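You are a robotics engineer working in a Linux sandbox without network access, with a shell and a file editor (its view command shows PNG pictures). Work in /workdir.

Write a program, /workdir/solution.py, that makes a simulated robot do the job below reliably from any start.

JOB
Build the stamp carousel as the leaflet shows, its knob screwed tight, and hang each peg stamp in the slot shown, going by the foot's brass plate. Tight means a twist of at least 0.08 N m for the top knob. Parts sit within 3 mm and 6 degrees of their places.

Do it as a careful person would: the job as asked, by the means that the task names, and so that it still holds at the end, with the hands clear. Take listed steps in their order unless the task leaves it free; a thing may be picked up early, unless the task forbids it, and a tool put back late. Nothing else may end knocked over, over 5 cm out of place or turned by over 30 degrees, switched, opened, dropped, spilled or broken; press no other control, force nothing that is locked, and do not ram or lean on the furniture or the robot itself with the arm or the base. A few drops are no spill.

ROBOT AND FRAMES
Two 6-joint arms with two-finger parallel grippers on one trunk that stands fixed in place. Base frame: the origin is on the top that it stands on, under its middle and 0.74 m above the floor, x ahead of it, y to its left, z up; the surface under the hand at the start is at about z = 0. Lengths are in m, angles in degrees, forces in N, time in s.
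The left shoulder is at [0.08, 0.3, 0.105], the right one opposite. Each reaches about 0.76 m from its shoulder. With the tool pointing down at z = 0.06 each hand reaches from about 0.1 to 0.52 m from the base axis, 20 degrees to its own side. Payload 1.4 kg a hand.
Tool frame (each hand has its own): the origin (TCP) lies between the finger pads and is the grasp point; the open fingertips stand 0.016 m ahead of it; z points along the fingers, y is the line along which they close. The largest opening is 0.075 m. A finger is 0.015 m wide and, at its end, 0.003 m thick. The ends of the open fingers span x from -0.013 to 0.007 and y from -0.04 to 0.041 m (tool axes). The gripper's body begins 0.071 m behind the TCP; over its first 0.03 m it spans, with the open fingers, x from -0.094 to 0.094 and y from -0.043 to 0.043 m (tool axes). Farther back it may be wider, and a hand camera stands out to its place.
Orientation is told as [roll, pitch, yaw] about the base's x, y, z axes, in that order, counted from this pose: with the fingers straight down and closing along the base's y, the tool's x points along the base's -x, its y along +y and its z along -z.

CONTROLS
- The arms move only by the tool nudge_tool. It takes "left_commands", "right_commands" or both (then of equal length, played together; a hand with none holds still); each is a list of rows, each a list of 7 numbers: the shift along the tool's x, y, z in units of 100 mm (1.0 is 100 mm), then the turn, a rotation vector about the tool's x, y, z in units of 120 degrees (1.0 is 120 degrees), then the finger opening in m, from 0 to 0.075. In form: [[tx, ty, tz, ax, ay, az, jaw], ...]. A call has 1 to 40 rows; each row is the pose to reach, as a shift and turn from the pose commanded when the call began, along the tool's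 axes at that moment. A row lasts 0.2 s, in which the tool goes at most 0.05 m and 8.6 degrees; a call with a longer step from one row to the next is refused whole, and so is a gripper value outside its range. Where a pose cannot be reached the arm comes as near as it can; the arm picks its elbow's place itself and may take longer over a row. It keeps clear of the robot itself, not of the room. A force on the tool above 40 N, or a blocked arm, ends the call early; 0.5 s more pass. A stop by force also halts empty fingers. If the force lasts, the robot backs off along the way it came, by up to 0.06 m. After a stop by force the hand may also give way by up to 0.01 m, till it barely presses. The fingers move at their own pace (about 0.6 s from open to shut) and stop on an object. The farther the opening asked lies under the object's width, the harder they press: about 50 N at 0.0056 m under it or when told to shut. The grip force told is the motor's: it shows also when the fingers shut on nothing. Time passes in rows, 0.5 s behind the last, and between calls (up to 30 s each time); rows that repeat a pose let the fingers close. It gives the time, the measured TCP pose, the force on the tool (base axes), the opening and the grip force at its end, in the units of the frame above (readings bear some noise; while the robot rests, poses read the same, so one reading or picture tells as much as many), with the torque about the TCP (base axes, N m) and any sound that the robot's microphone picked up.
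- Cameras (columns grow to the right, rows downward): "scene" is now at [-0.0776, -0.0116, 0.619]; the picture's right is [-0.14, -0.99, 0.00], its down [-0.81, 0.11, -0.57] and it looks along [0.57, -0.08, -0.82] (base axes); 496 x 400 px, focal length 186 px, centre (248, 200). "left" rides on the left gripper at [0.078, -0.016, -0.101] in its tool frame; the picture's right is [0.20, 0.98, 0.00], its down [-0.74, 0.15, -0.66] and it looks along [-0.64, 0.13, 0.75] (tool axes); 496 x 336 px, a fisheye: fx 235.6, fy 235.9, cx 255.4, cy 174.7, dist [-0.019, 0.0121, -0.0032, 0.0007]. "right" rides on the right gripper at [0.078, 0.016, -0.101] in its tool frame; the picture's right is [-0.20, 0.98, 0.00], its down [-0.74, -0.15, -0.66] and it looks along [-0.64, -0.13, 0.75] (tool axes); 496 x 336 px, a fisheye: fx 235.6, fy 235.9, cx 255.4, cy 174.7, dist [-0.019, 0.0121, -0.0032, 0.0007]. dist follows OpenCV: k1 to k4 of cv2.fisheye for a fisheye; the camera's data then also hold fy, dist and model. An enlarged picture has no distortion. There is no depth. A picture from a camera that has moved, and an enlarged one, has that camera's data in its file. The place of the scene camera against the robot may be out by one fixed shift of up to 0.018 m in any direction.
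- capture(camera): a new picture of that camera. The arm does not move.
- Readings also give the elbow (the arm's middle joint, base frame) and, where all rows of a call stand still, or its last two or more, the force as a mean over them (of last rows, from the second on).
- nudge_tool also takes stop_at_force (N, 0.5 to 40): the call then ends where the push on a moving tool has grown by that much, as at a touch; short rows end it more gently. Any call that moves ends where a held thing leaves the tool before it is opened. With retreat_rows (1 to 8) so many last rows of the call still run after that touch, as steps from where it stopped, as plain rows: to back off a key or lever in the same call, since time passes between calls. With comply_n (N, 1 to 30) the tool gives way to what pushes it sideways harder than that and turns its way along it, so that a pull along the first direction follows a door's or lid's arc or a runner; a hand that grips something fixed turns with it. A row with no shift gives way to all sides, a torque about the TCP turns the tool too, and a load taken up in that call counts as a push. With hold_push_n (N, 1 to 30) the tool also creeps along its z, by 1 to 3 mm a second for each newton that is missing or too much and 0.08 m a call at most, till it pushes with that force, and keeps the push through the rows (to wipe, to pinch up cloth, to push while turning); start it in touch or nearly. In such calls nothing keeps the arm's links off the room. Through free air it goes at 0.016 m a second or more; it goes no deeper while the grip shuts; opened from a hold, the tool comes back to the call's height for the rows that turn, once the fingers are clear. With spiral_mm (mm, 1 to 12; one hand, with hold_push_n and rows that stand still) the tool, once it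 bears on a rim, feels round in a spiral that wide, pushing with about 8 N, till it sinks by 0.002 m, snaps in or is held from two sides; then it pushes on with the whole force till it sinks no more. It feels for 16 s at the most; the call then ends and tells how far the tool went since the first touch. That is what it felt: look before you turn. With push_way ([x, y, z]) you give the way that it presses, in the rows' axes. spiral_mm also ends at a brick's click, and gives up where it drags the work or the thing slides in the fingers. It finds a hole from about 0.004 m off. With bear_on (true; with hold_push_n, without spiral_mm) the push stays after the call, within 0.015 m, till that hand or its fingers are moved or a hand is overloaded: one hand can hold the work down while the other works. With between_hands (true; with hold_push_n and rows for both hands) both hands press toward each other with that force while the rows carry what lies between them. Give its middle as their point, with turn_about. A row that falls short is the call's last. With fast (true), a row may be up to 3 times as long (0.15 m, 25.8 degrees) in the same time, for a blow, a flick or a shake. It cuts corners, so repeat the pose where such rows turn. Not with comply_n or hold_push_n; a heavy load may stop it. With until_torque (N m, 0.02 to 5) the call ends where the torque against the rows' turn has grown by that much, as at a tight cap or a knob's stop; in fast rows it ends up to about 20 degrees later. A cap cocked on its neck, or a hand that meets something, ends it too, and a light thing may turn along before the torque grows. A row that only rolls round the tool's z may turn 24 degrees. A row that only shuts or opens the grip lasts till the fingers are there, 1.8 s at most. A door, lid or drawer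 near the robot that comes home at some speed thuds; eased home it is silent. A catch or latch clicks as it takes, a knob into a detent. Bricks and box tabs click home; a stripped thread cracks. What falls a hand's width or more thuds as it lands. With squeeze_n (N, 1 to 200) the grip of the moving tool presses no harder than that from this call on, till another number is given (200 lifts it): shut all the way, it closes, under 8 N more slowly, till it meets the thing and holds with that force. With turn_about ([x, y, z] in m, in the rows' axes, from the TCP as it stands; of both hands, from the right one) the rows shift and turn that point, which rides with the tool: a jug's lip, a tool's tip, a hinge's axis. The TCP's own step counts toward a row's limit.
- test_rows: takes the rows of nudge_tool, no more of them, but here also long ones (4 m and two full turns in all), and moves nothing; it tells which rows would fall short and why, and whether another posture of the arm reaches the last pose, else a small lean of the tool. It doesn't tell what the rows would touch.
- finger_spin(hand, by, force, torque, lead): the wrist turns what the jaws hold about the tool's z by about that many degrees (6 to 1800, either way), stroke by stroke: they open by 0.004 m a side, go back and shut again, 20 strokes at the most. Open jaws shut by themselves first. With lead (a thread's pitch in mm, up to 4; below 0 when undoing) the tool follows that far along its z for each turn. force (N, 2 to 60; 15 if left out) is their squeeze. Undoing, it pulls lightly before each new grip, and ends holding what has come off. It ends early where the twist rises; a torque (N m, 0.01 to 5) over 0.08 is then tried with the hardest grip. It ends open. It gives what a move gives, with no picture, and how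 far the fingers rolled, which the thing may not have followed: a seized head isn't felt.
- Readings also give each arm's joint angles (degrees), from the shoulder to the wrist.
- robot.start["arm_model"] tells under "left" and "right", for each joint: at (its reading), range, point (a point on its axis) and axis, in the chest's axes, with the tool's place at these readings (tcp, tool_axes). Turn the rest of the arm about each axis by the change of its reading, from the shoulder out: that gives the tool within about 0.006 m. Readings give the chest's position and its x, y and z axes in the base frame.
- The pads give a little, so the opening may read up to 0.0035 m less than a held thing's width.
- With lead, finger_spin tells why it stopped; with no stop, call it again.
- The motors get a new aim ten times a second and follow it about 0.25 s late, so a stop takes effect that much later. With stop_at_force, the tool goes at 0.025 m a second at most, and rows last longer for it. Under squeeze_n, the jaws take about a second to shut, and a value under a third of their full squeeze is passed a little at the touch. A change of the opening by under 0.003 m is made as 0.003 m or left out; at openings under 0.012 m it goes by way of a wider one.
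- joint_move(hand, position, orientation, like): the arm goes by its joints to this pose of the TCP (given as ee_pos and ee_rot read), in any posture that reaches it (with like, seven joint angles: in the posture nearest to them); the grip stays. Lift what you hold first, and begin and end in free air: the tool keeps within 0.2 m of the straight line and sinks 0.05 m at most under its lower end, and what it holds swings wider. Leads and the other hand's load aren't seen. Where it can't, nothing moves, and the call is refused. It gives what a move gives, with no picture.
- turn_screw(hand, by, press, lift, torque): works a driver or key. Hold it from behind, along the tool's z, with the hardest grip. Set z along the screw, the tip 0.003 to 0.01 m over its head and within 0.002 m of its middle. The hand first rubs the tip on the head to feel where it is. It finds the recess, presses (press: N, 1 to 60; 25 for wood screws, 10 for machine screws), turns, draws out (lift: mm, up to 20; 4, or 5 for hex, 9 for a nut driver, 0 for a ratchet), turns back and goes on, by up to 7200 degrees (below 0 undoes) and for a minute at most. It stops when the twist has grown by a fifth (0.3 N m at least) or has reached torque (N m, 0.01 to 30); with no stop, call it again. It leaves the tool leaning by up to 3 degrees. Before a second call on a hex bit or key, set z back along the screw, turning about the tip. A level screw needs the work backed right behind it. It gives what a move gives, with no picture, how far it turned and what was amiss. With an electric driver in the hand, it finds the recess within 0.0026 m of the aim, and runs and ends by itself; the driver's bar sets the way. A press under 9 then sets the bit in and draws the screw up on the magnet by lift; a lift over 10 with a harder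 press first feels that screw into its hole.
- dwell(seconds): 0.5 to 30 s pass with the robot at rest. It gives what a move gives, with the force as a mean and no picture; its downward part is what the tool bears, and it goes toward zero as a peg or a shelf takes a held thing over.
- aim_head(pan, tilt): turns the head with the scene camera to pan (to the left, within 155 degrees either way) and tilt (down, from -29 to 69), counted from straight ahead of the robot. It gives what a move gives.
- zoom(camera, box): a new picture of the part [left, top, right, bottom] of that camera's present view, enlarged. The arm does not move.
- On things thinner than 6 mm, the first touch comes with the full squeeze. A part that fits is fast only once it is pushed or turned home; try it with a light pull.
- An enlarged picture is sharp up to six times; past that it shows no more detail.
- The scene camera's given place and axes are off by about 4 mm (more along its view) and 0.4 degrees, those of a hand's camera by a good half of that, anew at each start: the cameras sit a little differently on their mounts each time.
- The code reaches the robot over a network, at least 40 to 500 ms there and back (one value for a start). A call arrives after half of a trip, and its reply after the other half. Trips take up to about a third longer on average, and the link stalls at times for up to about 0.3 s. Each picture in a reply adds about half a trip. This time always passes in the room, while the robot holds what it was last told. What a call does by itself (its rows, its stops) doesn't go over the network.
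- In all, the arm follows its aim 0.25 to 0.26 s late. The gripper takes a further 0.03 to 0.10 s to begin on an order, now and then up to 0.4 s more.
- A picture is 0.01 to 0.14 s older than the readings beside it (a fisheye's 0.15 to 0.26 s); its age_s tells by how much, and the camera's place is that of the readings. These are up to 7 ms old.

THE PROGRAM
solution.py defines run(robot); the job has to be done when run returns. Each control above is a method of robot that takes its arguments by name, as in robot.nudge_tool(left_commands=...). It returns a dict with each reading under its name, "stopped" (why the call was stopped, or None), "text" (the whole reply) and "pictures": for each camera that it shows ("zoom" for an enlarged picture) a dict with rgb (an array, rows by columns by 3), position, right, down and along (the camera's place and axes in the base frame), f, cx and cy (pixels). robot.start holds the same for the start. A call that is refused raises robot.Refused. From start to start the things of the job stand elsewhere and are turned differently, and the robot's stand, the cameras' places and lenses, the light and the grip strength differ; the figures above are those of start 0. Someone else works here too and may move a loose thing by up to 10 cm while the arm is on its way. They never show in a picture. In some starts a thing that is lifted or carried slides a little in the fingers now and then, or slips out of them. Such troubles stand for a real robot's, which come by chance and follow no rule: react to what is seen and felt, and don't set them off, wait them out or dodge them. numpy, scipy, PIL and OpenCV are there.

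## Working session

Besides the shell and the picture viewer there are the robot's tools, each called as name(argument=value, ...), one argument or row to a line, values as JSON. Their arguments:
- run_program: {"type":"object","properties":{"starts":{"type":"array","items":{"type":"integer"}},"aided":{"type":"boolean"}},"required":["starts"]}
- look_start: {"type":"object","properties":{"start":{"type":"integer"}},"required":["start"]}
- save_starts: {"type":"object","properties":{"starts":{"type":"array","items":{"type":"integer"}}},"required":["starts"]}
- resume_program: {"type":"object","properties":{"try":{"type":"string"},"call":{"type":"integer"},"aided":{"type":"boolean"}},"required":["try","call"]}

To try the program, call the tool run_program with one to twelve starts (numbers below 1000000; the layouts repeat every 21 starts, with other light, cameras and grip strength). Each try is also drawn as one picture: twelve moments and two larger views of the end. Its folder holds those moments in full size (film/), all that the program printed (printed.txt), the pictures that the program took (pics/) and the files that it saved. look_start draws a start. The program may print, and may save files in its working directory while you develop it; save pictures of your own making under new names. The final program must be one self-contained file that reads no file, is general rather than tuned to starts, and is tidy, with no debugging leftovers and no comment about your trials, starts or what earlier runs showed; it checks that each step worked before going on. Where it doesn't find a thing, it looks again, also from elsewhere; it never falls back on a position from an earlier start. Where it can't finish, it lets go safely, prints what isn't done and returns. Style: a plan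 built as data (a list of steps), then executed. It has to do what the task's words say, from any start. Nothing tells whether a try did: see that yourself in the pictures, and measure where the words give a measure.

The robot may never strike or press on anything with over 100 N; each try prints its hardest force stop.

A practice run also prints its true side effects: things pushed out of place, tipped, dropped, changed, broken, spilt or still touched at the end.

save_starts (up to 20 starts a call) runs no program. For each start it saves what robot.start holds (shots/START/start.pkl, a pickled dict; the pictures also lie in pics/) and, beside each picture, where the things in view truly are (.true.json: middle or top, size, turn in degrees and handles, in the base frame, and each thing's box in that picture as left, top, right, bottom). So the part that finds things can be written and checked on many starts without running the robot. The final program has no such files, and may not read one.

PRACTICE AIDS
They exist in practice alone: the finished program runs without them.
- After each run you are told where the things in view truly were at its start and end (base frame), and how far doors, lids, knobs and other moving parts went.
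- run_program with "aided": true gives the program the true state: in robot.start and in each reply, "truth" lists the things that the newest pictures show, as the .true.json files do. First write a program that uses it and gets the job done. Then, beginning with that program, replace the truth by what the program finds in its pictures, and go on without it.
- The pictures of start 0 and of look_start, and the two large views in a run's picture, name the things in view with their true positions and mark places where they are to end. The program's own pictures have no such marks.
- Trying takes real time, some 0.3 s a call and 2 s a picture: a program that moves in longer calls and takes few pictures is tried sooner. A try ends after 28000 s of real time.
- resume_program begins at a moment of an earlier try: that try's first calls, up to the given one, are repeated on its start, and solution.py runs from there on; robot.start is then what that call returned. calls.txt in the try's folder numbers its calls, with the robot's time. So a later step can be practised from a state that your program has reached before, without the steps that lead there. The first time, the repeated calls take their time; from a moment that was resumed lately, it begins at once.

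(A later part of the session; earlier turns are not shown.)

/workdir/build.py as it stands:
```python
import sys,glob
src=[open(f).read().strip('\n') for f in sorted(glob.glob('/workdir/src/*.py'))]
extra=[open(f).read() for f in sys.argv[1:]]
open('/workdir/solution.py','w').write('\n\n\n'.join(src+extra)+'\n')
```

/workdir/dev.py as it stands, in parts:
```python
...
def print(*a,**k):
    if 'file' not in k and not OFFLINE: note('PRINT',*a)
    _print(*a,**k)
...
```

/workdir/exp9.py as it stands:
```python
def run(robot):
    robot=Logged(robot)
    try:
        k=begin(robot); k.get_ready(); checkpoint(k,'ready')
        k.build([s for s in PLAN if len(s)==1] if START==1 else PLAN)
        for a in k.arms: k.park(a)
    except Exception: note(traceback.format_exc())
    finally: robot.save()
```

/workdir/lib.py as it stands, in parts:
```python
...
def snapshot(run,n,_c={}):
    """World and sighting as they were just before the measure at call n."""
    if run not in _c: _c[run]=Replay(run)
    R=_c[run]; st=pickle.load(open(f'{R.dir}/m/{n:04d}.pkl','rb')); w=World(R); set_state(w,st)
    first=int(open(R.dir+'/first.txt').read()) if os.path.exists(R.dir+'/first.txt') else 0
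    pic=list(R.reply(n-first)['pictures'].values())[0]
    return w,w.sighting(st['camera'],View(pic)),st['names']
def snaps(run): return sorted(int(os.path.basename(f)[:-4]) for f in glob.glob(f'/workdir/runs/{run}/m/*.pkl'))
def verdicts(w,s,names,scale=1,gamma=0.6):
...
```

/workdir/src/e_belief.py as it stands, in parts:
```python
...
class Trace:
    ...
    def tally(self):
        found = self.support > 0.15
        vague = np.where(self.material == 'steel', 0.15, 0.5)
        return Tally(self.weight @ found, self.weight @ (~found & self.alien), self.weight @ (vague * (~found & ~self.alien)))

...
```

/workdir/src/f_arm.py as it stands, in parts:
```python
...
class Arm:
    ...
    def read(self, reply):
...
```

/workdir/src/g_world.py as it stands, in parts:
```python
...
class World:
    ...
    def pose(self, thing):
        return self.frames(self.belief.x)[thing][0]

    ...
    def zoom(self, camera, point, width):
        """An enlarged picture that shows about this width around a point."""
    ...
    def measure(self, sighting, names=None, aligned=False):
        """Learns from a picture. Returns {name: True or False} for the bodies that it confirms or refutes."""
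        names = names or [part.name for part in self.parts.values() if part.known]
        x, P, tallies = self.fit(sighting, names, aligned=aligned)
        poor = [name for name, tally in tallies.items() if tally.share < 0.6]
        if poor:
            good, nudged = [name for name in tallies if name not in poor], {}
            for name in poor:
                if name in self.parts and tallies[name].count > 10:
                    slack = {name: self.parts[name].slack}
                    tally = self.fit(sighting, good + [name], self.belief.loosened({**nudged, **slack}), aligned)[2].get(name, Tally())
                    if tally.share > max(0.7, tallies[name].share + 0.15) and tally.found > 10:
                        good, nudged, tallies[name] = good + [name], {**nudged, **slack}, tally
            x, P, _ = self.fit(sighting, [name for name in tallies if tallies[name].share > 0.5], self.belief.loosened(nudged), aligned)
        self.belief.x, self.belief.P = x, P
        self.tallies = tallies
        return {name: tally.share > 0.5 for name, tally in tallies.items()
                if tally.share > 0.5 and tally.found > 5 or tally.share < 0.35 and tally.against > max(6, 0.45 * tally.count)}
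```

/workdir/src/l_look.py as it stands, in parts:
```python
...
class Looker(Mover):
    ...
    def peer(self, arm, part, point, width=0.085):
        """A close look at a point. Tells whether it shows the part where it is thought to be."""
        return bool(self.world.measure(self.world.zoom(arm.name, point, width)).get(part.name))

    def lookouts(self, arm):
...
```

run_program(
  starts=[1,0,2,3],
)

```text
start 1: the program ran to its end; ended at 100 s after 63 calls; force stops 0; side effects: none; picture: runs/014_start1/film.png
truly, at the start (base frame, m): carousel foot middle [0.331, 0.022, 0.073], turned -82.0 degrees; brass collar middle [0.482, 0.215, 0.004], turned -162.0 degrees; spindle sleeve middle [0.403, 0.204, 0.018], turned -167.0 degrees; large slotted wheel middle [0.418, -0.216, 0.009], turned -98.0 degrees; spindle sleeve middle [0.491, 0.016, 0.018], turned 146.0 degrees; small slotted wheel middle [0.14, -0.038, 0.009], turned -107.0 degrees; brass collar middle [0.418, 0.247, 0.004], turned -168.0 degrees; large red peg stamp middle [0.221, 0.101, 0.027], turned -159.0 degrees; large orange peg stamp middle [0.328, 0.24, 0.027], turned -179.0 degrees; large yellow peg stamp middle [0.214, 0.264, 0.027], turned 170.0 degrees; large green peg stamp middle [0.343, 0.141, 0.027], turned -176.0 degrees; large teal peg stamp middle [0.167, 0.071, 0.027], turned 167.0 degrees; large blue peg stamp middle [0.336, 0.189, 0.027], turned 169.0 degrees; large purple peg stamp middle [0.216, 0.208, 0.027], turned 150.0 degrees; large pink peg stamp middle [0.284, 0.158, 0.027], turned 171.0 degrees; small white peg stamp middle [0.281, -0.207, 0.024], turned 171.0 degrees
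truly, at the end (base frame, m): carousel foot middle [0.331, 0.022, 0.073], turned -82.0 degrees; brass collar middle [0.482, 0.215, 0.004], turned -162.0 degrees; spindle sleeve middle [0.403, 0.204, 0.018], turned -167.0 degrees; large slotted wheel middle [0.418, -0.216, 0.009], turned -98.0 degrees; spindle sleeve middle [0.491, 0.016, 0.018], turned 146.0 degrees; small slotted wheel middle [0.14, -0.038, 0.009], turned -107.0 degrees; brass collar middle [0.33, 0.022, 0.016], turned 70.0 degrees; large red peg stamp middle [0.221, 0.101, 0.027], turned -159.0 degrees; large orange peg stamp middle [0.328, 0.24, 0.027], turned -179.0 degrees; large yellow peg stamp middle [0.214, 0.264, 0.027], turned 170.0 degrees; large green peg stamp middle [0.343, 0.141, 0.027], turned -176.0 degrees; large teal peg stamp middle [0.167, 0.071, 0.027], turned 167.0 degrees; large blue peg stamp middle [0.336, 0.189, 0.027], turned 169.0 degrees; large purple peg stamp middle [0.216, 0.208, 0.027], turned 150.0 degrees; large pink peg stamp middle [0.284, 0.158, 0.027], turned 171.0 degrees; small white peg stamp middle [0.281, -0.207, 0.024], turned 171.0 degrees

start 0: the program ran to its end; ended at 72 s after 41 calls; force stops 0; side effects: none; picture: runs/014_start0/film.png
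truly, at the start (base frame, m): carousel foot middle [0.327, 0.029, 0.073], turned -89.0 degrees; brass collar middle [0.494, 0.284, 0.004], turned -178.0 degrees; spindle sleeve middle [0.445, 0.148, 0.018], turned -152.0 degrees; large slotted wheel middle [0.417, -0.214, 0.009], turned -84.0 degrees; spindle sleeve middle [0.414, 0.102, 0.018], turned 164.0 degrees; small slotted wheel middle [0.175, -0.101, 0.009], turned -64.0 degrees; brass collar middle [0.399, 0.263, 0.004], turned -164.0 degrees; large red peg stamp middle [0.181, 0.091, 0.027], turned -163.0 degrees; large orange peg stamp middle [0.335, 0.23, 0.027], turned -166.0 degrees; large yellow peg stamp middle [0.191, 0.216, 0.027], turned -179.0 degrees; large green peg stamp middle [0.34, 0.122, 0.027], turned -167.0 degrees; large teal peg stamp middle [0.273, 0.153, 0.027], turned -179.0 degrees; large blue peg stamp middle [0.352, 0.177, 0.027], turned 171.0 degrees; large purple peg stamp middle [0.275, 0.259, 0.027], turned 169.0 degrees; large pink peg stamp middle [0.33, 0.279, 0.027], turned 178.0 degrees; small white peg stamp middle [0.286, -0.186, 0.024], turned 172.0 degrees
truly, at the end (base frame, m): carousel foot middle [0.327, 0.029, 0.073], turned -89.0 degrees; brass collar middle [0.494, 0.284, 0.004], turned -178.0 degrees; spindle sleeve middle [0.445, 0.148, 0.018], turned -152.0 degrees; large slotted wheel middle [0.417, -0.214, 0.009], turned -84.0 degrees; spindle sleeve middle [0.414, 0.102, 0.018], turned 164.0 degrees; small slotted wheel middle [0.175, -0.101, 0.009], turned -64.0 degrees; brass collar middle [0.448, 0.196, 0.004], turned -166.0 degrees; large red peg stamp middle [0.181, 0.091, 0.027], turned -163.0 degrees; large orange peg stamp middle [0.335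, 0.23, 0.027], turned -166.0 degrees; large yellow peg stamp middle [0.191, 0.216, 0.027], turned -179.0 degrees; large green peg stamp middle [0.34, 0.122, 0.027], turned -167.0 degrees; large teal peg stamp middle [0.273, 0.153, 0.027], turned -179.0 degrees; large blue peg stamp middle [0.352, 0.177, 0.027], turned 171.0 degrees; large purple peg stamp middle [0.275, 0.259, 0.027], turned 169.0 degrees; large pink peg stamp middle [0.33, 0.279, 0.027], turned 178.0 degrees; small white peg stamp middle [0.286, -0.186, 0.024], turned 172.0 degrees

start 2: the program ran to its end; ended at 93 s after 62 calls; force stops 0; side effects: none; picture: runs/014_start2/film.png
truly, at the start (base frame, m): carousel foot middle [0.349, 0.012, 0.073], turned -84.0 degrees; brass collar middle [0.488, 0.283, 0.004], turned 179.0 degrees; spindle sleeve middle [0.485, 0.1, 0.018], turned 168.0 degrees; large slotted wheel middle [0.405, -0.22, 0.009], turned -91.0 degrees; spindle sleeve middle [0.441, 0.042, 0.018], turned -170.0 degrees; small slotted wheel middle [0.144, -0.004, 0.009], turned -114.0 degrees; brass collar middle [0.407, 0.212, 0.004], turned 171.0 degrees; large red peg stamp middle [0.223, 0.12, 0.027], turned -170.0 degrees; large orange peg stamp middle [0.378, 0.269, 0.027], turned 166.0 degrees; large yellow peg stamp middle [0.261, 0.288, 0.027], turned 149.0 degrees; large green peg stamp middle [0.329, 0.134, 0.027], turned -163.0 degrees; large teal peg stamp middle [0.278, 0.166, 0.027], turned -177.0 degrees; large blue peg stamp middle [0.319, 0.225, 0.027], turned 157.0 degrees; large purple peg stamp middle [0.159, 0.129, 0.027], turned -149.0 degrees; large pink peg stamp middle [0.319, 0.304, 0.027], turned 176.0 degrees; small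 white peg stamp middle [0.271, -0.231, 0.024], turned 159.0 degrees
truly, at the end (base frame, m): carousel foot middle [0.349, 0.012, 0.073], turned -84.0 degrees; brass collar middle [0.488, 0.283, 0.004], turned 179.0 degrees; spindle sleeve middle [0.485, 0.1, 0.018], turned 168.0 degrees; large slotted wheel middle [0.405, -0.22, 0.009], turned -91.0 degrees; spindle sleeve middle [0.441, 0.042, 0.018], turned -170.0 degrees; small slotted wheel middle [0.144, -0.004, 0.009], turned -114.0 degrees; brass collar middle [0.349, 0.012, 0.016], turned 156.0 degrees; large red peg stamp middle [0.223, 0.12, 0.027], turned -170.0 degrees; large orange peg stamp middle [0.378, 0.269, 0.027], turned 166.0 degrees; large yellow peg stamp middle [0.261, 0.288, 0.027], turned 149.0 degrees; large green peg stamp middle [0.329, 0.134, 0.027], turned -163.0 degrees; large teal peg stamp middle [0.278, 0.166, 0.027], turned -177.0 degrees; large blue peg stamp middle [0.319, 0.225, 0.027], turned 157.0 degrees; large purple peg stamp middle [0.159, 0.129, 0.027], turned -149.0 degrees; large pink peg stamp middle [0.319, 0.304, 0.027], turned 176.0 degrees; small white peg stamp middle [0.271, -0.231, 0.024], turned 159.0 degrees

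start 3: the program ran to its end; ended at 151 s after 84 calls; force stops 0; side effects: none; picture: runs/014_start3/film.png
truly, at the start (base frame, m): carousel foot middle [0.34, 0.037, 0.073], turned -91.0 degrees; brass collar middle [0.497, 0.301, 0.004], turned 155.0 degrees; spindle sleeve middle [0.415, 0.201, 0.018], turned -160.0 degrees; large slotted wheel middle [0.419, -0.228, 0.009], turned -90.0 degrees; spindle sleeve middle [0.498, 0.11, 0.018], turned 154.0 degrees; small slotted wheel middle [0.171, 0.001, 0.009], turned -73.0 degrees; brass collar middle [0.467, 0.173, 0.004], turned -169.0 degrees; large red peg stamp middle [0.167, 0.112, 0.027], turned -165.0 degrees; large orange peg stamp middle [0.265, 0.173, 0.027], turned 179.0 degrees; large yellow peg stamp middle [0.223, 0.298, 0.027], turned 163.0 degrees; large green peg stamp middle [0.445, 0.014, 0.027], turned 171.0 degrees; large teal peg stamp middle [0.218, 0.132, 0.027], turned 168.0 degrees; large blue peg stamp middle [0.364, 0.224, 0.027], turned 164.0 degrees; large purple peg stamp middle [0.356, 0.133, 0.027], turned 176.0 degrees; large pink peg stamp middle [0.427, 0.278, 0.027], turned -177.0 degrees; small white peg stamp middle [0.25, -0.161, 0.024], turned -174.0 degrees
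truly, at the end (base frame, m): carousel foot middle [0.34, 0.037, 0.073], turned -91.0 degrees; brass collar middle [0.497, 0.301, 0.004], turned 155.0 degrees; spindle sleeve middle [0.415, 0.201, 0.018], turned -160.0 degrees; large slotted wheel middle [0.419, -0.228, 0.009], turned -90.0 degrees; spindle sleeve middle [0.341, 0.037, 0.038], turned 109.0 degrees; small slotted wheel middle [0.171, 0.001, 0.009], turned -73.0 degrees; brass collar middle [0.34, 0.038, 0.016], turned 157.0 degrees; large red peg stamp middle [0.167, 0.112, 0.027], turned -165.0 degrees; large orange peg stamp middle [0.265, 0.173, 0.027], turned 179.0 degrees; large yellow peg stamp middle [0.223, 0.298, 0.027], turned 163.0 degrees; large green peg stamp middle [0.445, 0.014, 0.027], turned 171.0 degrees; large teal peg stamp middle [0.218, 0.132, 0.027], turned 168.0 degrees; large blue peg stamp middle [0.364, 0.224, 0.027], turned 164.0 degrees; large purple peg stamp middle [0.356, 0.133, 0.027], turned 176.0 degrees; large pink peg stamp middle [0.427, 0.278, 0.027], turned -177.0 degrees; small white peg stamp middle [0.25, -0.161, 0.024], turned -174.0 degrees
```

```bash
cd /workdir && for s in 1 0 2 3; do echo "--- $s"; grep -v "^[0-9]* move\|^[0-9]* see" runs/014_start$s/dev.txt | cut -c1-220 | tail -22; done; grep -A45 "CHECKPOINT.*ready" runs/014_start1/dev.txt | cut -c1-230 | head -30
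```

```text
--- 1
    t=time.time(); c=time.process_time(); n=k.world.robot.n; _do(k,job); w=k.world
                                                             ~~~^^^^^^^
  File "solution.py", line 1933, in do
    return self.attempt(job)
           ~~~~~~~~~~~~^^^^^
  File "solution.py", line 1916, in attempt
    job.skill(self, part, seat, grip, turn)
    ~~~~~~~~~^^^^^^^^^^^^^^^^^^^^^^^^^^^^^^
  File "solution.py", line 1769, in thread
    if not self.peer(arm, part, world.pose(part)(part.shape[0].centre)) or abs(world.local(part).p[2] - seat.height) > 3 * MM:
           ~~~~~~~~~^^^^^^^^^^^^^^^^^^^^^^^^^^^^^^^^^^^^^^^^^^^^^^^^^^^
  File "solution.py", line 1586, in peer
    return bool(self.world.measure(self.world.zoom(arm.name, point, width)).get(part.name))
                ~~~~~~~~~~~~~~~~~~^^^^^^^^^^^^^^^^^^^^^^^^^^^^^^^^^^^^^^^^^
  File "solution.py", line 1983, in _m
    t=f'{n} see {s.camera} {"zoom" if s.view.dist is None else "full"} n={sum(x.found for x in w.tallies.values()):.0f} low='+','.join(f'{k}:{x.share:.2f}/{x.count:.0f}'+'!'*(v.get(k)==False) for k,x in w.tallies.items()
                                                                                                                              ~~~~~~~~^^^^^^^^^^^^^^^^^^^^^^^^^^^^^^^^^^^^^^^^^^^^^^^^^^^^^^^^^^^^^^^^^^^^^^^^^^^^^^^^^^^^^^
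  File "solution.py", line 1983, in <genexpr>
    t=f'{n} see {s.camera} {"zoom" if s.view.dist is None else "full"} n={sum(x.found for x in w.tallies.values()):.0f} low='+','.join(f'{k}:{x.share:.2f}/{x.count:.0f}'+'!'*(v.get(k)==False) for k,x in w.tallies.items()
                                                                                                                                                                          ~~~^^~~~~~~~~~~~~~~~~
TypeError: can't multiply sequence by non-int of type 'numpy.bool'

--- 0
                                                                                                                                                                                    ~~~~~^^^^^^^^^^^^^
  File "solution.py", line 1693, in take
    self.grasp(part, pick.grip, pick.spin)
    ~~~~~~~~~~^^^^^^^^^^^^^^^^^^^^^^^^^^^^
  File "solution.py", line 1673, in grasp
    self.hover(part, grip, spin, height)
    ~~~~~~~~~~^^^^^^^^^^^^^^^^^^^^^^^^^^
  File "solution.py", line 1664, in hover
    self.look(grip.arm)
    ~~~~~~~~~^^^^^^^^^^
  File "solution.py", line 1580, in look
    moved = self.review(self.world.capture(arm.name))
  File "solution.py", line 1568, in review
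    seen = world.measure(sighting)
  File "solution.py", line 1983, in _m
    t=f'{n} see {s.camera} {"zoom" if s.view.dist is None else "full"} n={sum(x.found for x in w.tallies.values()):.0f} low='+','.join(f'{k}:{x.share:.2f}/{x.count:.0f}'+'!'*(v.get(k)==False) for k,x in w.tallies.items()
                                                                                                                              ~~~~~~~~^^^^^^^^^^^^^^^^^^^^^^^^^^^^^^^^^^^^^^^^^^^^^^^^^^^^^^^^^^^^^^^^^^^^^^^^^^^^^^^^^^^^^^
  File "solution.py", line 1983, in <genexpr>
    t=f'{n} see {s.camera} {"zoom" if s.view.dist is None else "full"} n={sum(x.found for x in w.tallies.values()):.0f} low='+','.join(f'{k}:{x.share:.2f}/{x.count:.0f}'+'!'*(v.get(k)==False) for k,x in w.tallies.items()
                                                                                                                                                                          ~~~^^~~~~~~~~~~~~~~~~
TypeError: can't multiply sequence by non-int of type 'numpy.bool'

--- 2
    t=time.time(); c=time.process_time(); n=k.world.robot.n; _do(k,job); w=k.world
                                                             ~~~^^^^^^^
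  File "solution.py", line 1933, in do
    return self.attempt(job)
           ~~~~~~~~~~~~^^^^^
  File "solution.py", line 1916, in attempt
    job.skill(self, part, seat, grip, turn)
    ~~~~~~~~~^^^^^^^^^^^^^^^^^^^^^^^^^^^^^^
  File "solution.py", line 1769, in thread
    if not self.peer(arm, part, world.pose(part)(part.shape[0].centre)) or abs(world.local(part).p[2] - seat.height) > 3 * MM:
           ~~~~~~~~~^^^^^^^^^^^^^^^^^^^^^^^^^^^^^^^^^^^^^^^^^^^^^^^^^^^
  File "solution.py", line 1586, in peer
    return bool(self.world.measure(self.world.zoom(arm.name, point, width)).get(part.name))
                ~~~~~~~~~~~~~~~~~~^^^^^^^^^^^^^^^^^^^^^^^^^^^^^^^^^^^^^^^^^
  File "solution.py", line 1983, in _m
    t=f'{n} see {s.camera} {"zoom" if s.view.dist is None else "full"} n={sum(x.found for x in w.tallies.values()):.0f} low='+','.join(f'{k}:{x.share:.2f}/{x.count:.0f}'+'!'*(v.get(k)==False) for k,x in w.tallies.items()
                                                                                                                              ~~~~~~~~^^^^^^^^^^^^^^^^^^^^^^^^^^^^^^^^^^^^^^^^^^^^^^^^^^^^^^^^^^^^^^^^^^^^^^^^^^^^^^^^^^^^^^
  File "solution.py", line 1983, in <genexpr>
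    t=f'{n} see {s.camera} {"zoom" if s.view.dist is None else "full"} n={sum(x.found for x in w.tallies.values()):.0f} low='+','.join(f'{k}:{x.share:.2f}/{x.count:.0f}'+'!'*(v.get(k)==False) for k,x in w.tallies.items()
                                                                                                                                                                          ~~~^^~~~~~~~~~~~~~~~~
TypeError: can't multiply sequence by non-int of type 'numpy.bool'

--- 3
    t=time.time(); c=time.process_time(); n=k.world.robot.n; _do(k,job); w=k.world
                                                             ~~~^^^^^^^
  File "solution.py", line 1933, in do
    return self.attempt(job)
           ~~~~~~~~~~~~^^^^^
  File "solution.py", line 1916, in attempt
    job.skill(self, part, seat, grip, turn)
    ~~~~~~~~~^^^^^^^^^^^^^^^^^^^^^^^^^^^^^^
  File "solution.py", line 1769, in thread
    if not self.peer(arm, part, world.pose(part)(part.shape[0].centre)) or abs(world.local(part).p[2] - seat.height) > 3 * MM:
           ~~~~~~~~~^^^^^^^^^^^^^^^^^^^^^^^^^^^^^^^^^^^^^^^^^^^^^^^^^^^
  File "solution.py", line 1586, in peer
    return bool(self.world.measure(self.world.zoom(arm.name, point, width)).get(part.name))
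                ~~~~~~~~~~~~~~~~~~^^^^^^^^^^^^^^^^^^^^^^^^^^^^^^^^^^^^^^^^^
  File "solution.py", line 1983, in _m
    t=f'{n} see {s.camera} {"zoom" if s.view.dist is None else "full"} n={sum(x.found for x in w.tallies.values()):.0f} low='+','.join(f'{k}:{x.share:.2f}/{x.count:.0f}'+'!'*(v.get(k)==False) for k,x in w.tallies.items()
                                                                                                                              ~~~~~~~~^^^^^^^^^^^^^^^^^^^^^^^^^^^^^^^^^^^^^^^^^^^^^^^^^^^^^^^^^^^^^^^^^^^^^^^^^^^^^^^^^^^^^^
  File "solution.py", line 1983, in <genexpr>
    t=f'{n} see {s.camera} {"zoom" if s.view.dist is None else "full"} n={sum(x.found for x in w.tallies.values()):.0f} low='+','.join(f'{k}:{x.share:.2f}/{x.count:.0f}'+'!'*(v.get(k)==False) for k,x in w.tallies.items()
                                                                                                                                                                          ~~~^^~~~~~~~~~~~~~~~~
TypeError: can't multiply sequence by non-int of type 'numpy.bool'

CHECKPOINT 39 ready
===== collar2 left tilt 28 spin 70 cost 7.1 at [418.7 254.1   0. ] out [0. 0. 0.]
40 move left 15 t=66.7 at=[416.2 248.7  77.4] miss=[ 0.5 -0.1 -0.3  0.2 -0.  -0. ] w=40.9 F=[-1.4, 0.5, -0.5] T=[0.01, 0.02, 0.02]  
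41 see left full n=162 low= dtool=[ 2.  -1.3  0.8 -0.  -0.2  0.1]
42 move left 8 t=69.2 at=[417.1 248.   35.7] miss=[-0.7  0.7 -1.6  0.3  0.2 -0.1] w=40.9 F=[0.0, -0.4, 0.9] T=[0.03, 0.0, -0.02]  
43 see left zoom n=157 low= dtool=[ 0.7  0.1  0.2 -0.2 -0.  -0. ]
44 move left 5 t=71.0 at=[416.8 248.2  19.1] miss=[-0.4  0.4 -0.8  0.  -0.5 -0. ] w=40.9 F=[-0.4, -0.4, 0.4] T=[0.03, 0.05, 0.02]  
45 move left 3 t=73.0 at=[417.7 248.   18.6] miss=[-1.1  0.4  0.1 -0.   0.  -0.1] w=24.9 F=[-1.2, 1.4, 0.9] T=[0.02, -0.02, -0.01]  
46 move left 6 t=74.8 at=[418.6 248.   56. ] miss=[-1.2 -0.9  2.4 -0.   0.  -0. ] w=24.9 F=[0.1, -0.2, -1.3] T=[-0.02, 0.02, -0.02]  
47 move left 27 t=80.9 at=[326.4  33.3 180.4] miss=[ 1.2 -0.3 -0.1 -0.2 -0.1 -0.2] w=24.9 F=[-0.2, -0.2, 1.2] T=[0.02, 0.0, 0.0]  
48 see left full n=210 low= dtool=[ 0.3  0.8 -0.5  0.3  0.   0. ] held collar2 1.00/20 off=[ 0.1  0.   0.8 -0.2 -0.5  0.1] onfoot=[  0.7  -1.3 160.5] lean=[0.4 0.3] sd=1.1
49 see left zoom n=294 low= dtool=[-0.  -0.2 -0.   0.   0.   0. ] held collar2 0.96/67 off=[ 0.4 -0.   0.3 -0.   0.1 -0. ] onfoot=[  1.1  -1.5 160.8] lean=[-0.1  0.7] sd=0.5
50 move left 3 t=82.8 at=[327.3  32.6 171.1] miss=[ 0.7  0.2 -1.  -0.   0.   0.3] w=24.9 F=[-2.2, 0.4, -1.6] T=[-0.03, -0.03, 0.05]  
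51 see left zoom n=275 low= dtool=[-0.3 -0.3 -0.2  0.   0.1 -0. ] held collar2 0.98/65 off=[ 0.2  0.1  0.2 -0.1  0.1 -0.1] onfoot=[  1.    0.5 152. ] lean=[0. 0.] sd=0.5
52 move left 3 t=84.2 at=[327.3  32.1 169.9] miss=[ 1.   1.2  0.  -0.1 -0.1  0.2] w=24.9 F=[-0.1, 1.3, -0.7] T=[0.02, -0.02, 0.0]  
53 move left 3 t=85.4 at=[328.   32.4 169.7] miss=[-0.1  0.5  0.2 -0.2 -0.1  0. ] w=24.9 F=[0.0, -0.2, -1.5] T=[-0.04, -0.02, 0.04]  
54 move left 5 t=87.0 at=[328.7  33.7 156.4] miss=[-0.8 -0.8  1.5 -0.   0.2 -0. ] w=24.9 F=[1.0, -1.2, 0.7] T=[0.02, 0.01, -0.01]  
55 see left zoom n=272 low= dtool=[ 0.6  0.7 -0.3  0.1 -0.   0.1] held collar2 0.98/65 off=[ 0.2 -0.   0.5 -0.   0.1 -0.1] onfoot=[ -1.8  -1.3 137. ] lean=[0.2 0.1] sd=0.6
56 move left 3 t=88.5 at=[329.3  33.5 157.7] miss=[-1.9 -0.9  0.5  0.2  0.1 -0.2] w=24.9 F=[0.6, 0.2, -0.2] T=[0.02, 0.03, 0.02]  
57 move left 3 t=89.7 at=[328.1  32.7 157.5] miss=[-0.5  0.1  0.6  0.1  0.1 -0. ] w=24.9 F=[-0.4, -0.4, -1.2] T=[-0.01, -0.04, -0.01]  
58 move left 6 t=91.5 at=[327.1  32.5 143.3] miss=[ 0.5  0.3 -0.1 -0.1 -0.1  0. ] w=24.9 F=[0.5, -0.8, -0.8] T=[0.03, 0.04, 0.02]  
59 move left 10 t=94.1 at=[327.4  32.2  81.7] miss=[ 0.2  0.5 -1.2  0.2  0.1  0.1] w=24.9 F=[0.9, -1.1, 0.8] T=[0.05, -0.01, 0.04]  
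60 move left 3 t=95.6 at=[327.2  32.2  81.3] miss=[ 0.3  0.3 -0.2  0.1  0.1  0. ] w=35.0 F=[0.1, 0.3, 0.8] T=[0.0, 0.02, 0.0]  
61 move left 14 t=99.0 at=[327.2  32.1 175.8] miss=[ 0.3  0.4 -0.1  0.1  0.1  0.1] w=35.0 F=[-1.0, 0.5, -1.3] T=[0.01, 0.0, -0.02]  
62 see left full n=202 low= dtool=[ 0.3  0.9 -0.4  0.2 -0.   0.1]
Traceback (most recent call last):
  File "solution.py", line 2063, in run
    k.build([s for s in PLAN if len(s)==1] if START==1 else PLAN)
    ~~~~~~~^^^^^^^^^^^^^^^^^^^^^^^^^^^^^^^^^^^^^^^^^^^^^^^^^^^^^^
  File "solution.py", line 1943, in build
```

```bash
cd /workdir && python3 - <<'EOF'
p='src/g_world.py'; s=open(p).read()
s=s.replace("return {name: tally.share > 0.5 for","return {name: bool(tally.share > 0.5) for")
open(p,'w').write(s)
p='dev.py'; s=open(p).read()
s+='''def tb(): return 'CRASH '+'\\n'.join(l[:150] for l in traceback.format_exc().split('\\n') if not set(l.strip())<=set('~^'))
'''
open(p,'w').write(s)
p='exp9.py'; s=open(p).read()
s=s.replace('traceback.format_exc()','tb()')
open(p,'w').write(s)
EOF
cat > t20.py <<'EOF'
# t20.py out run:n run:n ...   -> verdict montage after refit
exec(open('lib.py').read())
ims=[]
for a in sys.argv[2:]:
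    run,n=a.split(':'); run=os.path.basename(glob.glob(f'runs/{run}*')[0]) if 'start' not in run else run
    n=snaps(run)[int(n)] if int(n)<0 else int(n)
    w,s,names=snapshot(run,n); t=time.time(); v=w.measure(s,names)
    print(run,n,'%.1fs'%(time.time()-t),' '.join(f'{k}:{x.share:.2f}/{x.count:.0f}'+'!'*(v.get(k)==False) for k,x in w.tallies.items()))
    im=verdicts(w,s,names or [p.name for p in w.parts.values() if p.known]); cv2.putText(im,f'{run} {n}',(5,15),0,0.5,(255,255,0),1); ims.append(im)
H=max(i.shape[0] for i in ims); W=max(i.shape[1] for i in ims); c=min(3,len(ims))
ims=[np.pad(i,((0,H-i.shape[0]),(0,W-i.shape[1]),(0,0))) for i in ims]; ims+=[0*ims[0]]*(-len(ims)%c)
cv2.imwrite(sys.argv[1],np.vstack([np.hstack(ims[i:i+c]) for i in range(0,len(ims),c)]))
EOF
python3 t20.py pics/a.png 014_start1:-1 014_start2:-1 014_start3:-1 014_start0:-1 014_start1:-2 014_start3:-2
```

```text
014_start1 63 0.1s foot:0.95/139 collar2:0.65/84 knob:0.97/20
014_start2 62 0.1s foot:0.95/116 collar1:0.65/88 sleeve1:0.96/29 knob:1.00/12
014_start3 84 0.3s foot:0.98/142 green:0.94/23 collar1:0.42/56 sleeve1:0.56/75
014_start0 41 0.3s orange:1.00/22 blue:1.00/24 pink:1.00/37 collar1:0.00/21! collar2:0.97/16 sleeve1:0.98/26 sleeve2:0.98/26 knob:1.00/11
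014_start1 62 0.2s foot:0.97/58 lwheel:0.99/46 brown:1.00/14 black:1.00/12 white:0.94/13 grey:0.98/10 collar1:1.00/12 collar2:1.00/15 sleeve2:0.99/16 knob:1.00/10
014_start3 83 0.2s foot:0.98/56 lwheel:0.98/43 green:1.00/19 purple:0.96/17 brown:1.00/12 black:0.97/11 white:0.93/14 grey:0.97/13 collar1:0.80/10 collar2:1.00/6 sleeve1:0.86/16 sleeve2:0.98/20 knob:1.00/5
```

View /workdir/pics/a.png

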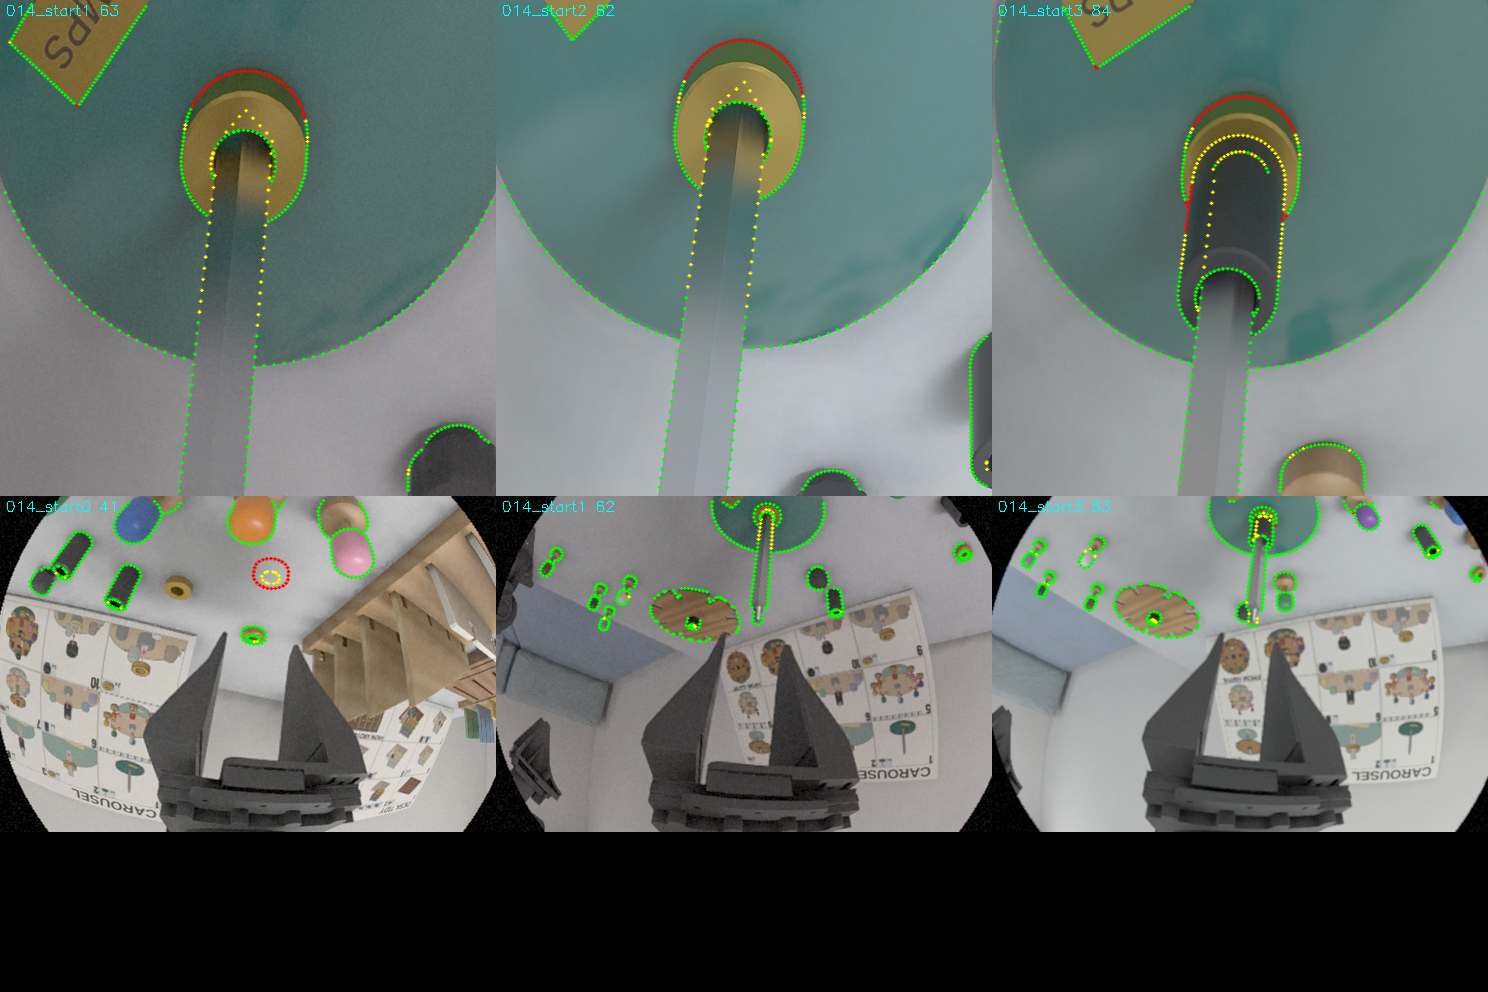

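```bash
cd /workdir && python3 - <<'EOF'
p='src/l_look.py'; s=open(p).read()
s=s.replace('''        """A close look at a point. Tells whether it shows the part where it is thought to be."""
        return bool(self.world.measure(self.world.zoom(arm.name, point, width)).get(part.name))
''','''        """A close look at a point. Tells whether the part is where it is thought to be: True, False, or None for unclear."""
        return self.world.measure(self.world.zoom(arm.name, point, width)).get(part.name)
''')
open(p,'w').write(s)
p='src/m_work.py'; s=open(p).read()
s=s.replace("if not self.peer(arm, part, world.pose(part)(part.shape[0].centre)) or abs","if self.peer(arm, part, world.pose(part)(part.shape[0].centre)) is False or abs")
open(p,'w').write(s)
EOF
python3 build.py dev.py exp9.py
```

```text
(no output)
```

run_program(
  starts=[1,0,2,3],
)

```text
start 1: the program ran to its end; ended at 305 s after 212 calls; force stops 0; side effects: none; picture: runs/015_start1/film.png
truly, at the start (base frame, m): carousel foot middle [0.331, 0.022, 0.073], turned -82.0 degrees; brass collar middle [0.482, 0.215, 0.004], turned -162.0 degrees; spindle sleeve middle [0.403, 0.204, 0.018], turned -167.0 degrees; large slotted wheel middle [0.418, -0.216, 0.009], turned -98.0 degrees; spindle sleeve middle [0.491, 0.016, 0.018], turned 146.0 degrees; small slotted wheel middle [0.14, -0.038, 0.009], turned -107.0 degrees; brass collar middle [0.418, 0.247, 0.004], turned -168.0 degrees; large red peg stamp middle [0.221, 0.101, 0.027], turned -159.0 degrees; large orange peg stamp middle [0.328, 0.24, 0.027], turned -179.0 degrees; large yellow peg stamp middle [0.214, 0.264, 0.027], turned 170.0 degrees; large green peg stamp middle [0.343, 0.141, 0.027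], turned -176.0 degrees; large teal peg stamp middle [0.167, 0.071, 0.027], turned 167.0 degrees; large blue peg stamp middle [0.336, 0.189, 0.027], turned 169.0 degrees; large purple peg stamp middle [0.216, 0.208, 0.027], turned 150.0 degrees; large pink peg stamp middle [0.284, 0.158, 0.027], turned 171.0 degrees; small white peg stamp middle [0.281, -0.207, 0.024], turned 171.0 degrees
truly, at the end (base frame, m): carousel foot middle [0.331, 0.022, 0.073], turned -82.0 degrees; brass collar middle [0.33, 0.022, 0.132], turned 155.0 degrees; large slotted wheel middle [0.331, 0.022, 0.065], turned -81.0 degrees; small slotted wheel middle [0.331, 0.022, 0.119], turned -82.0 degrees; large red peg stamp middle [0.221, 0.101, 0.027], turned -159.0 degrees; large orange peg stamp middle [0.328, 0.24, 0.027], turned -179.0 degrees; large yellow peg stamp middle [0.214, 0.264, 0.027], turned 170.0 degrees; large green peg stamp middle [0.343, 0.141, 0.027], turned -176.0 degrees; large teal peg stamp middle [0.167, 0.071, 0.027], turned 167.0 degrees; large blue peg stamp middle [0.336, 0.189, 0.027], turned 169.0 degrees; large purple peg stamp middle [0.216, 0.208, 0.027], turned 150.0 degrees; large pink peg stamp middle [0.284, 0.158, 0.027], turned 171.0 degrees; small white peg stamp middle [0.281, -0.207, 0.024], turned 171.0 degrees; small black peg stamp middle [0.245, -0.266, 0.024], turned 159.0 degrees; small grey peg stamp middle [0.282, -0.326, 0.024], turned 169.0 degrees; small brown peg stamp middle [0.146, -0.233, 0.024], turned 153.0 degrees
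the upper collar: collar1 is not in the fingers

start 0: the program ran to its end; ended at 753 s after 471 calls; force stops 0; side effects: none; picture: runs/015_start0/film.png
truly, at the start (base frame, m): carousel foot middle [0.327, 0.029, 0.073], turned -89.0 degrees; brass collar middle [0.494, 0.284, 0.004], turned -178.0 degrees; spindle sleeve middle [0.445, 0.148, 0.018], turned -152.0 degrees; large slotted wheel middle [0.417, -0.214, 0.009], turned -84.0 degrees; spindle sleeve middle [0.414, 0.102, 0.018], turned 164.0 degrees; small slotted wheel middle [0.175, -0.101, 0.009], turned -64.0 degrees; brass collar middle [0.399, 0.263, 0.004], turned -164.0 degrees; large red peg stamp middle [0.181, 0.091, 0.027], turned -163.0 degrees; large orange peg stamp middle [0.335, 0.23, 0.027], turned -166.0 degrees; large yellow peg stamp middle [0.191, 0.216, 0.027], turned -179.0 degrees; large green peg stamp middle [0.34, 0.122, 0.027], turned -167.0 degrees; large teal peg stamp middle [0.273, 0.153, 0.027], turned -179.0 degrees; large blue peg stamp middle [0.352, 0.177, 0.027], turned 171.0 degrees; large purple peg stamp middle [0.275, 0.259, 0.027], turned 169.0 degrees; large pink peg stamp middle [0.33, 0.279, 0.027], turned 178.0 degrees; small white peg stamp middle [0.286, -0.186, 0.024], turned 172.0 degrees
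truly, at the end (base frame, m): carousel foot middle [0.327, 0.029, 0.073], turned -89.0 degrees; brass collar middle [0.327, 0.028, 0.132], turned 124.0 degrees; large slotted wheel middle [0.327, 0.029, 0.065], turned -88.0 degrees; small slotted wheel middle [0.327, 0.029, 0.119], turned -89.0 degrees; large red peg stamp middle [0.267, 0.002, 0.053], turned 151.0 degrees; large orange peg stamp middle [0.303, -0.033, 0.053], turned 104.0 degrees; large yellow peg stamp middle [0.354, -0.032, 0.053], turned 115.0 degrees; large green peg stamp middle [0.388, 0.006, 0.052], turned -167.0 degrees; large teal peg stamp middle [0.387, 0.056, 0.053], turned -125.0 degrees; large blue peg stamp middle [0.35, 0.09, 0.053], turned 91.0 degrees; large purple peg stamp middle [0.299, 0.088, 0.053], turned 115.0 degrees; large pink peg stamp middle [0.266, 0.052, 0.053], turned 158.0 degrees; small white peg stamp middle [0.289, 0.029, 0.109], turned 154.0 degrees; small black peg stamp middle [0.327, -0.01, 0.109], turned -129.0 degrees; small grey peg stamp middle [0.364, 0.028, 0.109], turned -165.0 degrees; small brown peg stamp middle [0.327, 0.066, 0.109], turned -68.0 degrees
the small brown stamp: brown is not seen in the fingers
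the small black stamp: black is not seen in its slot

start 2: the program ran to its end; ended at 408 s after 283 calls; force stops 0; side effects: rack large yellow is still touched; picture: runs/015_start2/film.png
truly, at the start (base frame, m): carousel foot middle [0.349, 0.012, 0.073], turned -84.0 degrees; brass collar middle [0.488, 0.283, 0.004], turned 179.0 degrees; spindle sleeve middle [0.485, 0.1, 0.018], turned 168.0 degrees; large slotted wheel middle [0.405, -0.22, 0.009], turned -91.0 degrees; spindle sleeve middle [0.441, 0.042, 0.018], turned -170.0 degrees; small slotted wheel middle [0.144, -0.004, 0.009], turned -114.0 degrees; brass collar middle [0.407, 0.212, 0.004], turned 171.0 degrees; large red peg stamp middle [0.223, 0.12, 0.027], turned -170.0 degrees; large orange peg stamp middle [0.378, 0.269, 0.027], turned 166.0 degrees; large yellow peg stamp middle [0.261, 0.288, 0.027], turned 149.0 degrees; large green peg stamp middle [0.329, 0.134, 0.027], turned -163.0 degrees; large teal peg stamp middle [0.278, 0.166, 0.027], turned -177.0 degrees; large blue peg stamp middle [0.319, 0.225, 0.027], turned 157.0 degrees; large purple peg stamp middle [0.159, 0.129, 0.027], turned -149.0 degrees; large pink peg stamp middle [0.319, 0.304, 0.027], turned 176.0 degrees; small white peg stamp middle [0.271, -0.231, 0.024], turned 159.0 degrees
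truly, at the end (base frame, m): carousel foot middle [0.349, 0.012, 0.073], turned -84.0 degrees; brass collar middle [0.488, 0.283, 0.004], turned 179.0 degrees; spindle sleeve middle [0.485, 0.1, 0.018], turned 168.0 degrees; large slotted wheel middle [0.349, 0.012, 0.065], turned -84.0 degrees; small slotted wheel middle [0.144, -0.004, 0.009], turned -114.0 degrees; large red peg stamp middle [0.291, -0.02, 0.053], turned 148.0 degrees; large orange peg stamp middle [0.331, -0.052, 0.053], turned 59.0 degrees; large yellow peg stamp middle [0.233, 0.364, 0.227], turned 162.0 degrees; large green peg stamp middle [0.412, -0.007, 0.053], turned -148.0 degrees; large teal peg stamp middle [0.407, 0.042, 0.052], turned -118.0 degrees; large blue peg stamp middle [0.368, 0.074, 0.052], turned 71.0 degrees; large purple peg stamp middle [0.318, 0.069, 0.053], turned -159.0 degrees; large pink peg stamp middle [0.319, 0.304, 0.027], turned 176.0 degrees; small white peg stamp middle [0.271, -0.231, 0.024], turned 159.0 degrees; small black peg stamp middle [0.24, -0.305, 0.024], turned -148.0 degrees; small grey peg stamp middle [0.156, -0.236, 0.024], turned -171.0 degrees
the lower sleeve: sleeve1 has slipped out of the fingers
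the lower sleeve: a pose is out of reach
the large yellow stamp: a pose is out of reach
the large yellow stamp: a pose is out of reach
the large yellow stamp: there is no way to set yellow aside
the large yellow stamp: there is no way to set yellow aside
the large yellow stamp: there is no way to set yellow aside
the large yellow stamp: there is no way to set yellow aside
the large pink stamp: there is no way to set yellow aside
the large pink stamp: there is no way to set yellow aside
the large pink stamp: there is no way to set yellow aside
the large pink stamp: there is no way to set yellow aside
the large pink stamp: there is no way to set yellow aside
the large pink stamp: there is no way to set yellow aside

start 3: the program ran to its end; ended at 774 s after 442 calls; force stops 0; side effects: none; picture: runs/015_start3/film.png
truly, at the start (base frame, m): carousel foot middle [0.34, 0.037, 0.073], turned -91.0 degrees; brass collar middle [0.497, 0.301, 0.004], turned 155.0 degrees; spindle sleeve middle [0.415, 0.201, 0.018], turned -160.0 degrees; large slotted wheel middle [0.419, -0.228, 0.009], turned -90.0 degrees; spindle sleeve middle [0.498, 0.11, 0.018], turned 154.0 degrees; small slotted wheel middle [0.171, 0.001, 0.009], turned -73.0 degrees; brass collar middle [0.467, 0.173, 0.004], turned -169.0 degrees; large red peg stamp middle [0.167, 0.112, 0.027], turned -165.0 degrees; large orange peg stamp middle [0.265, 0.173, 0.027], turned 179.0 degrees; large yellow peg stamp middle [0.223, 0.298, 0.027], turned 163.0 degrees; large green peg stamp middle [0.445, 0.014, 0.027], turned 171.0 degrees; large teal peg stamp middle [0.218, 0.132, 0.027], turned 168.0 degrees; large blue peg stamp middle [0.364, 0.224, 0.027], turned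 164.0 degrees; large purple peg stamp middle [0.356, 0.133, 0.027], turned 176.0 degrees; large pink peg stamp middle [0.427, 0.278, 0.027], turned -177.0 degrees; small white peg stamp middle [0.25, -0.161, 0.024], turned -174.0 degrees
truly, at the end (base frame, m): carousel foot middle [0.34, 0.037, 0.073], turned -91.0 degrees; brass collar middle [0.497, 0.301, 0.004], turned 155.0 degrees; spindle sleeve middle [0.34, 0.037, 0.092], turned 169.0 degrees; large slotted wheel middle [0.34, 0.037, 0.065], turned -91.0 degrees; small slotted wheel middle [0.34, 0.037, 0.119], turned -96.0 degrees; large red peg stamp middle [0.271, 0.01, 0.054], turned 138.0 degrees; large orange peg stamp middle [0.315, -0.023, 0.053], turned 95.0 degrees; large yellow peg stamp middle [0.365, -0.024, 0.053], turned 75.0 degrees; large green peg stamp middle [0.401, 0.011, 0.053], turned -172.0 degrees; large teal peg stamp middle [0.401, 0.061, 0.053], turned -130.0 degrees; large blue peg stamp middle [0.367, 0.097, 0.053], turned 72.0 degrees; large purple peg stamp middle [0.316, 0.098, 0.053], turned 177.0 degrees; large pink peg stamp middle [0.28, 0.063, 0.053], turned 159.0 degrees; small white peg stamp middle [0.303, 0.041, 0.11], turned 151.0 degrees; small black peg stamp middle [0.336, -0.004, 0.11], turned -73.0 degrees; small grey peg stamp middle [0.17, -0.246, 0.024], turned 169.0 degrees
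the small brown stamp: brown is not seen in the fingers
the small brown stamp: brown is not seen in the fingers
the small brown stamp: a pose is out of reach
the small grey stamp: there is no clear way
the small grey stamp: there is no clear way
the small grey stamp: there is no clear way
the small grey stamp: there is no clear way
the small grey stamp: there is no clear way
the small grey stamp: there is no clear way
the small black stamp: black is not seen in its slot
```

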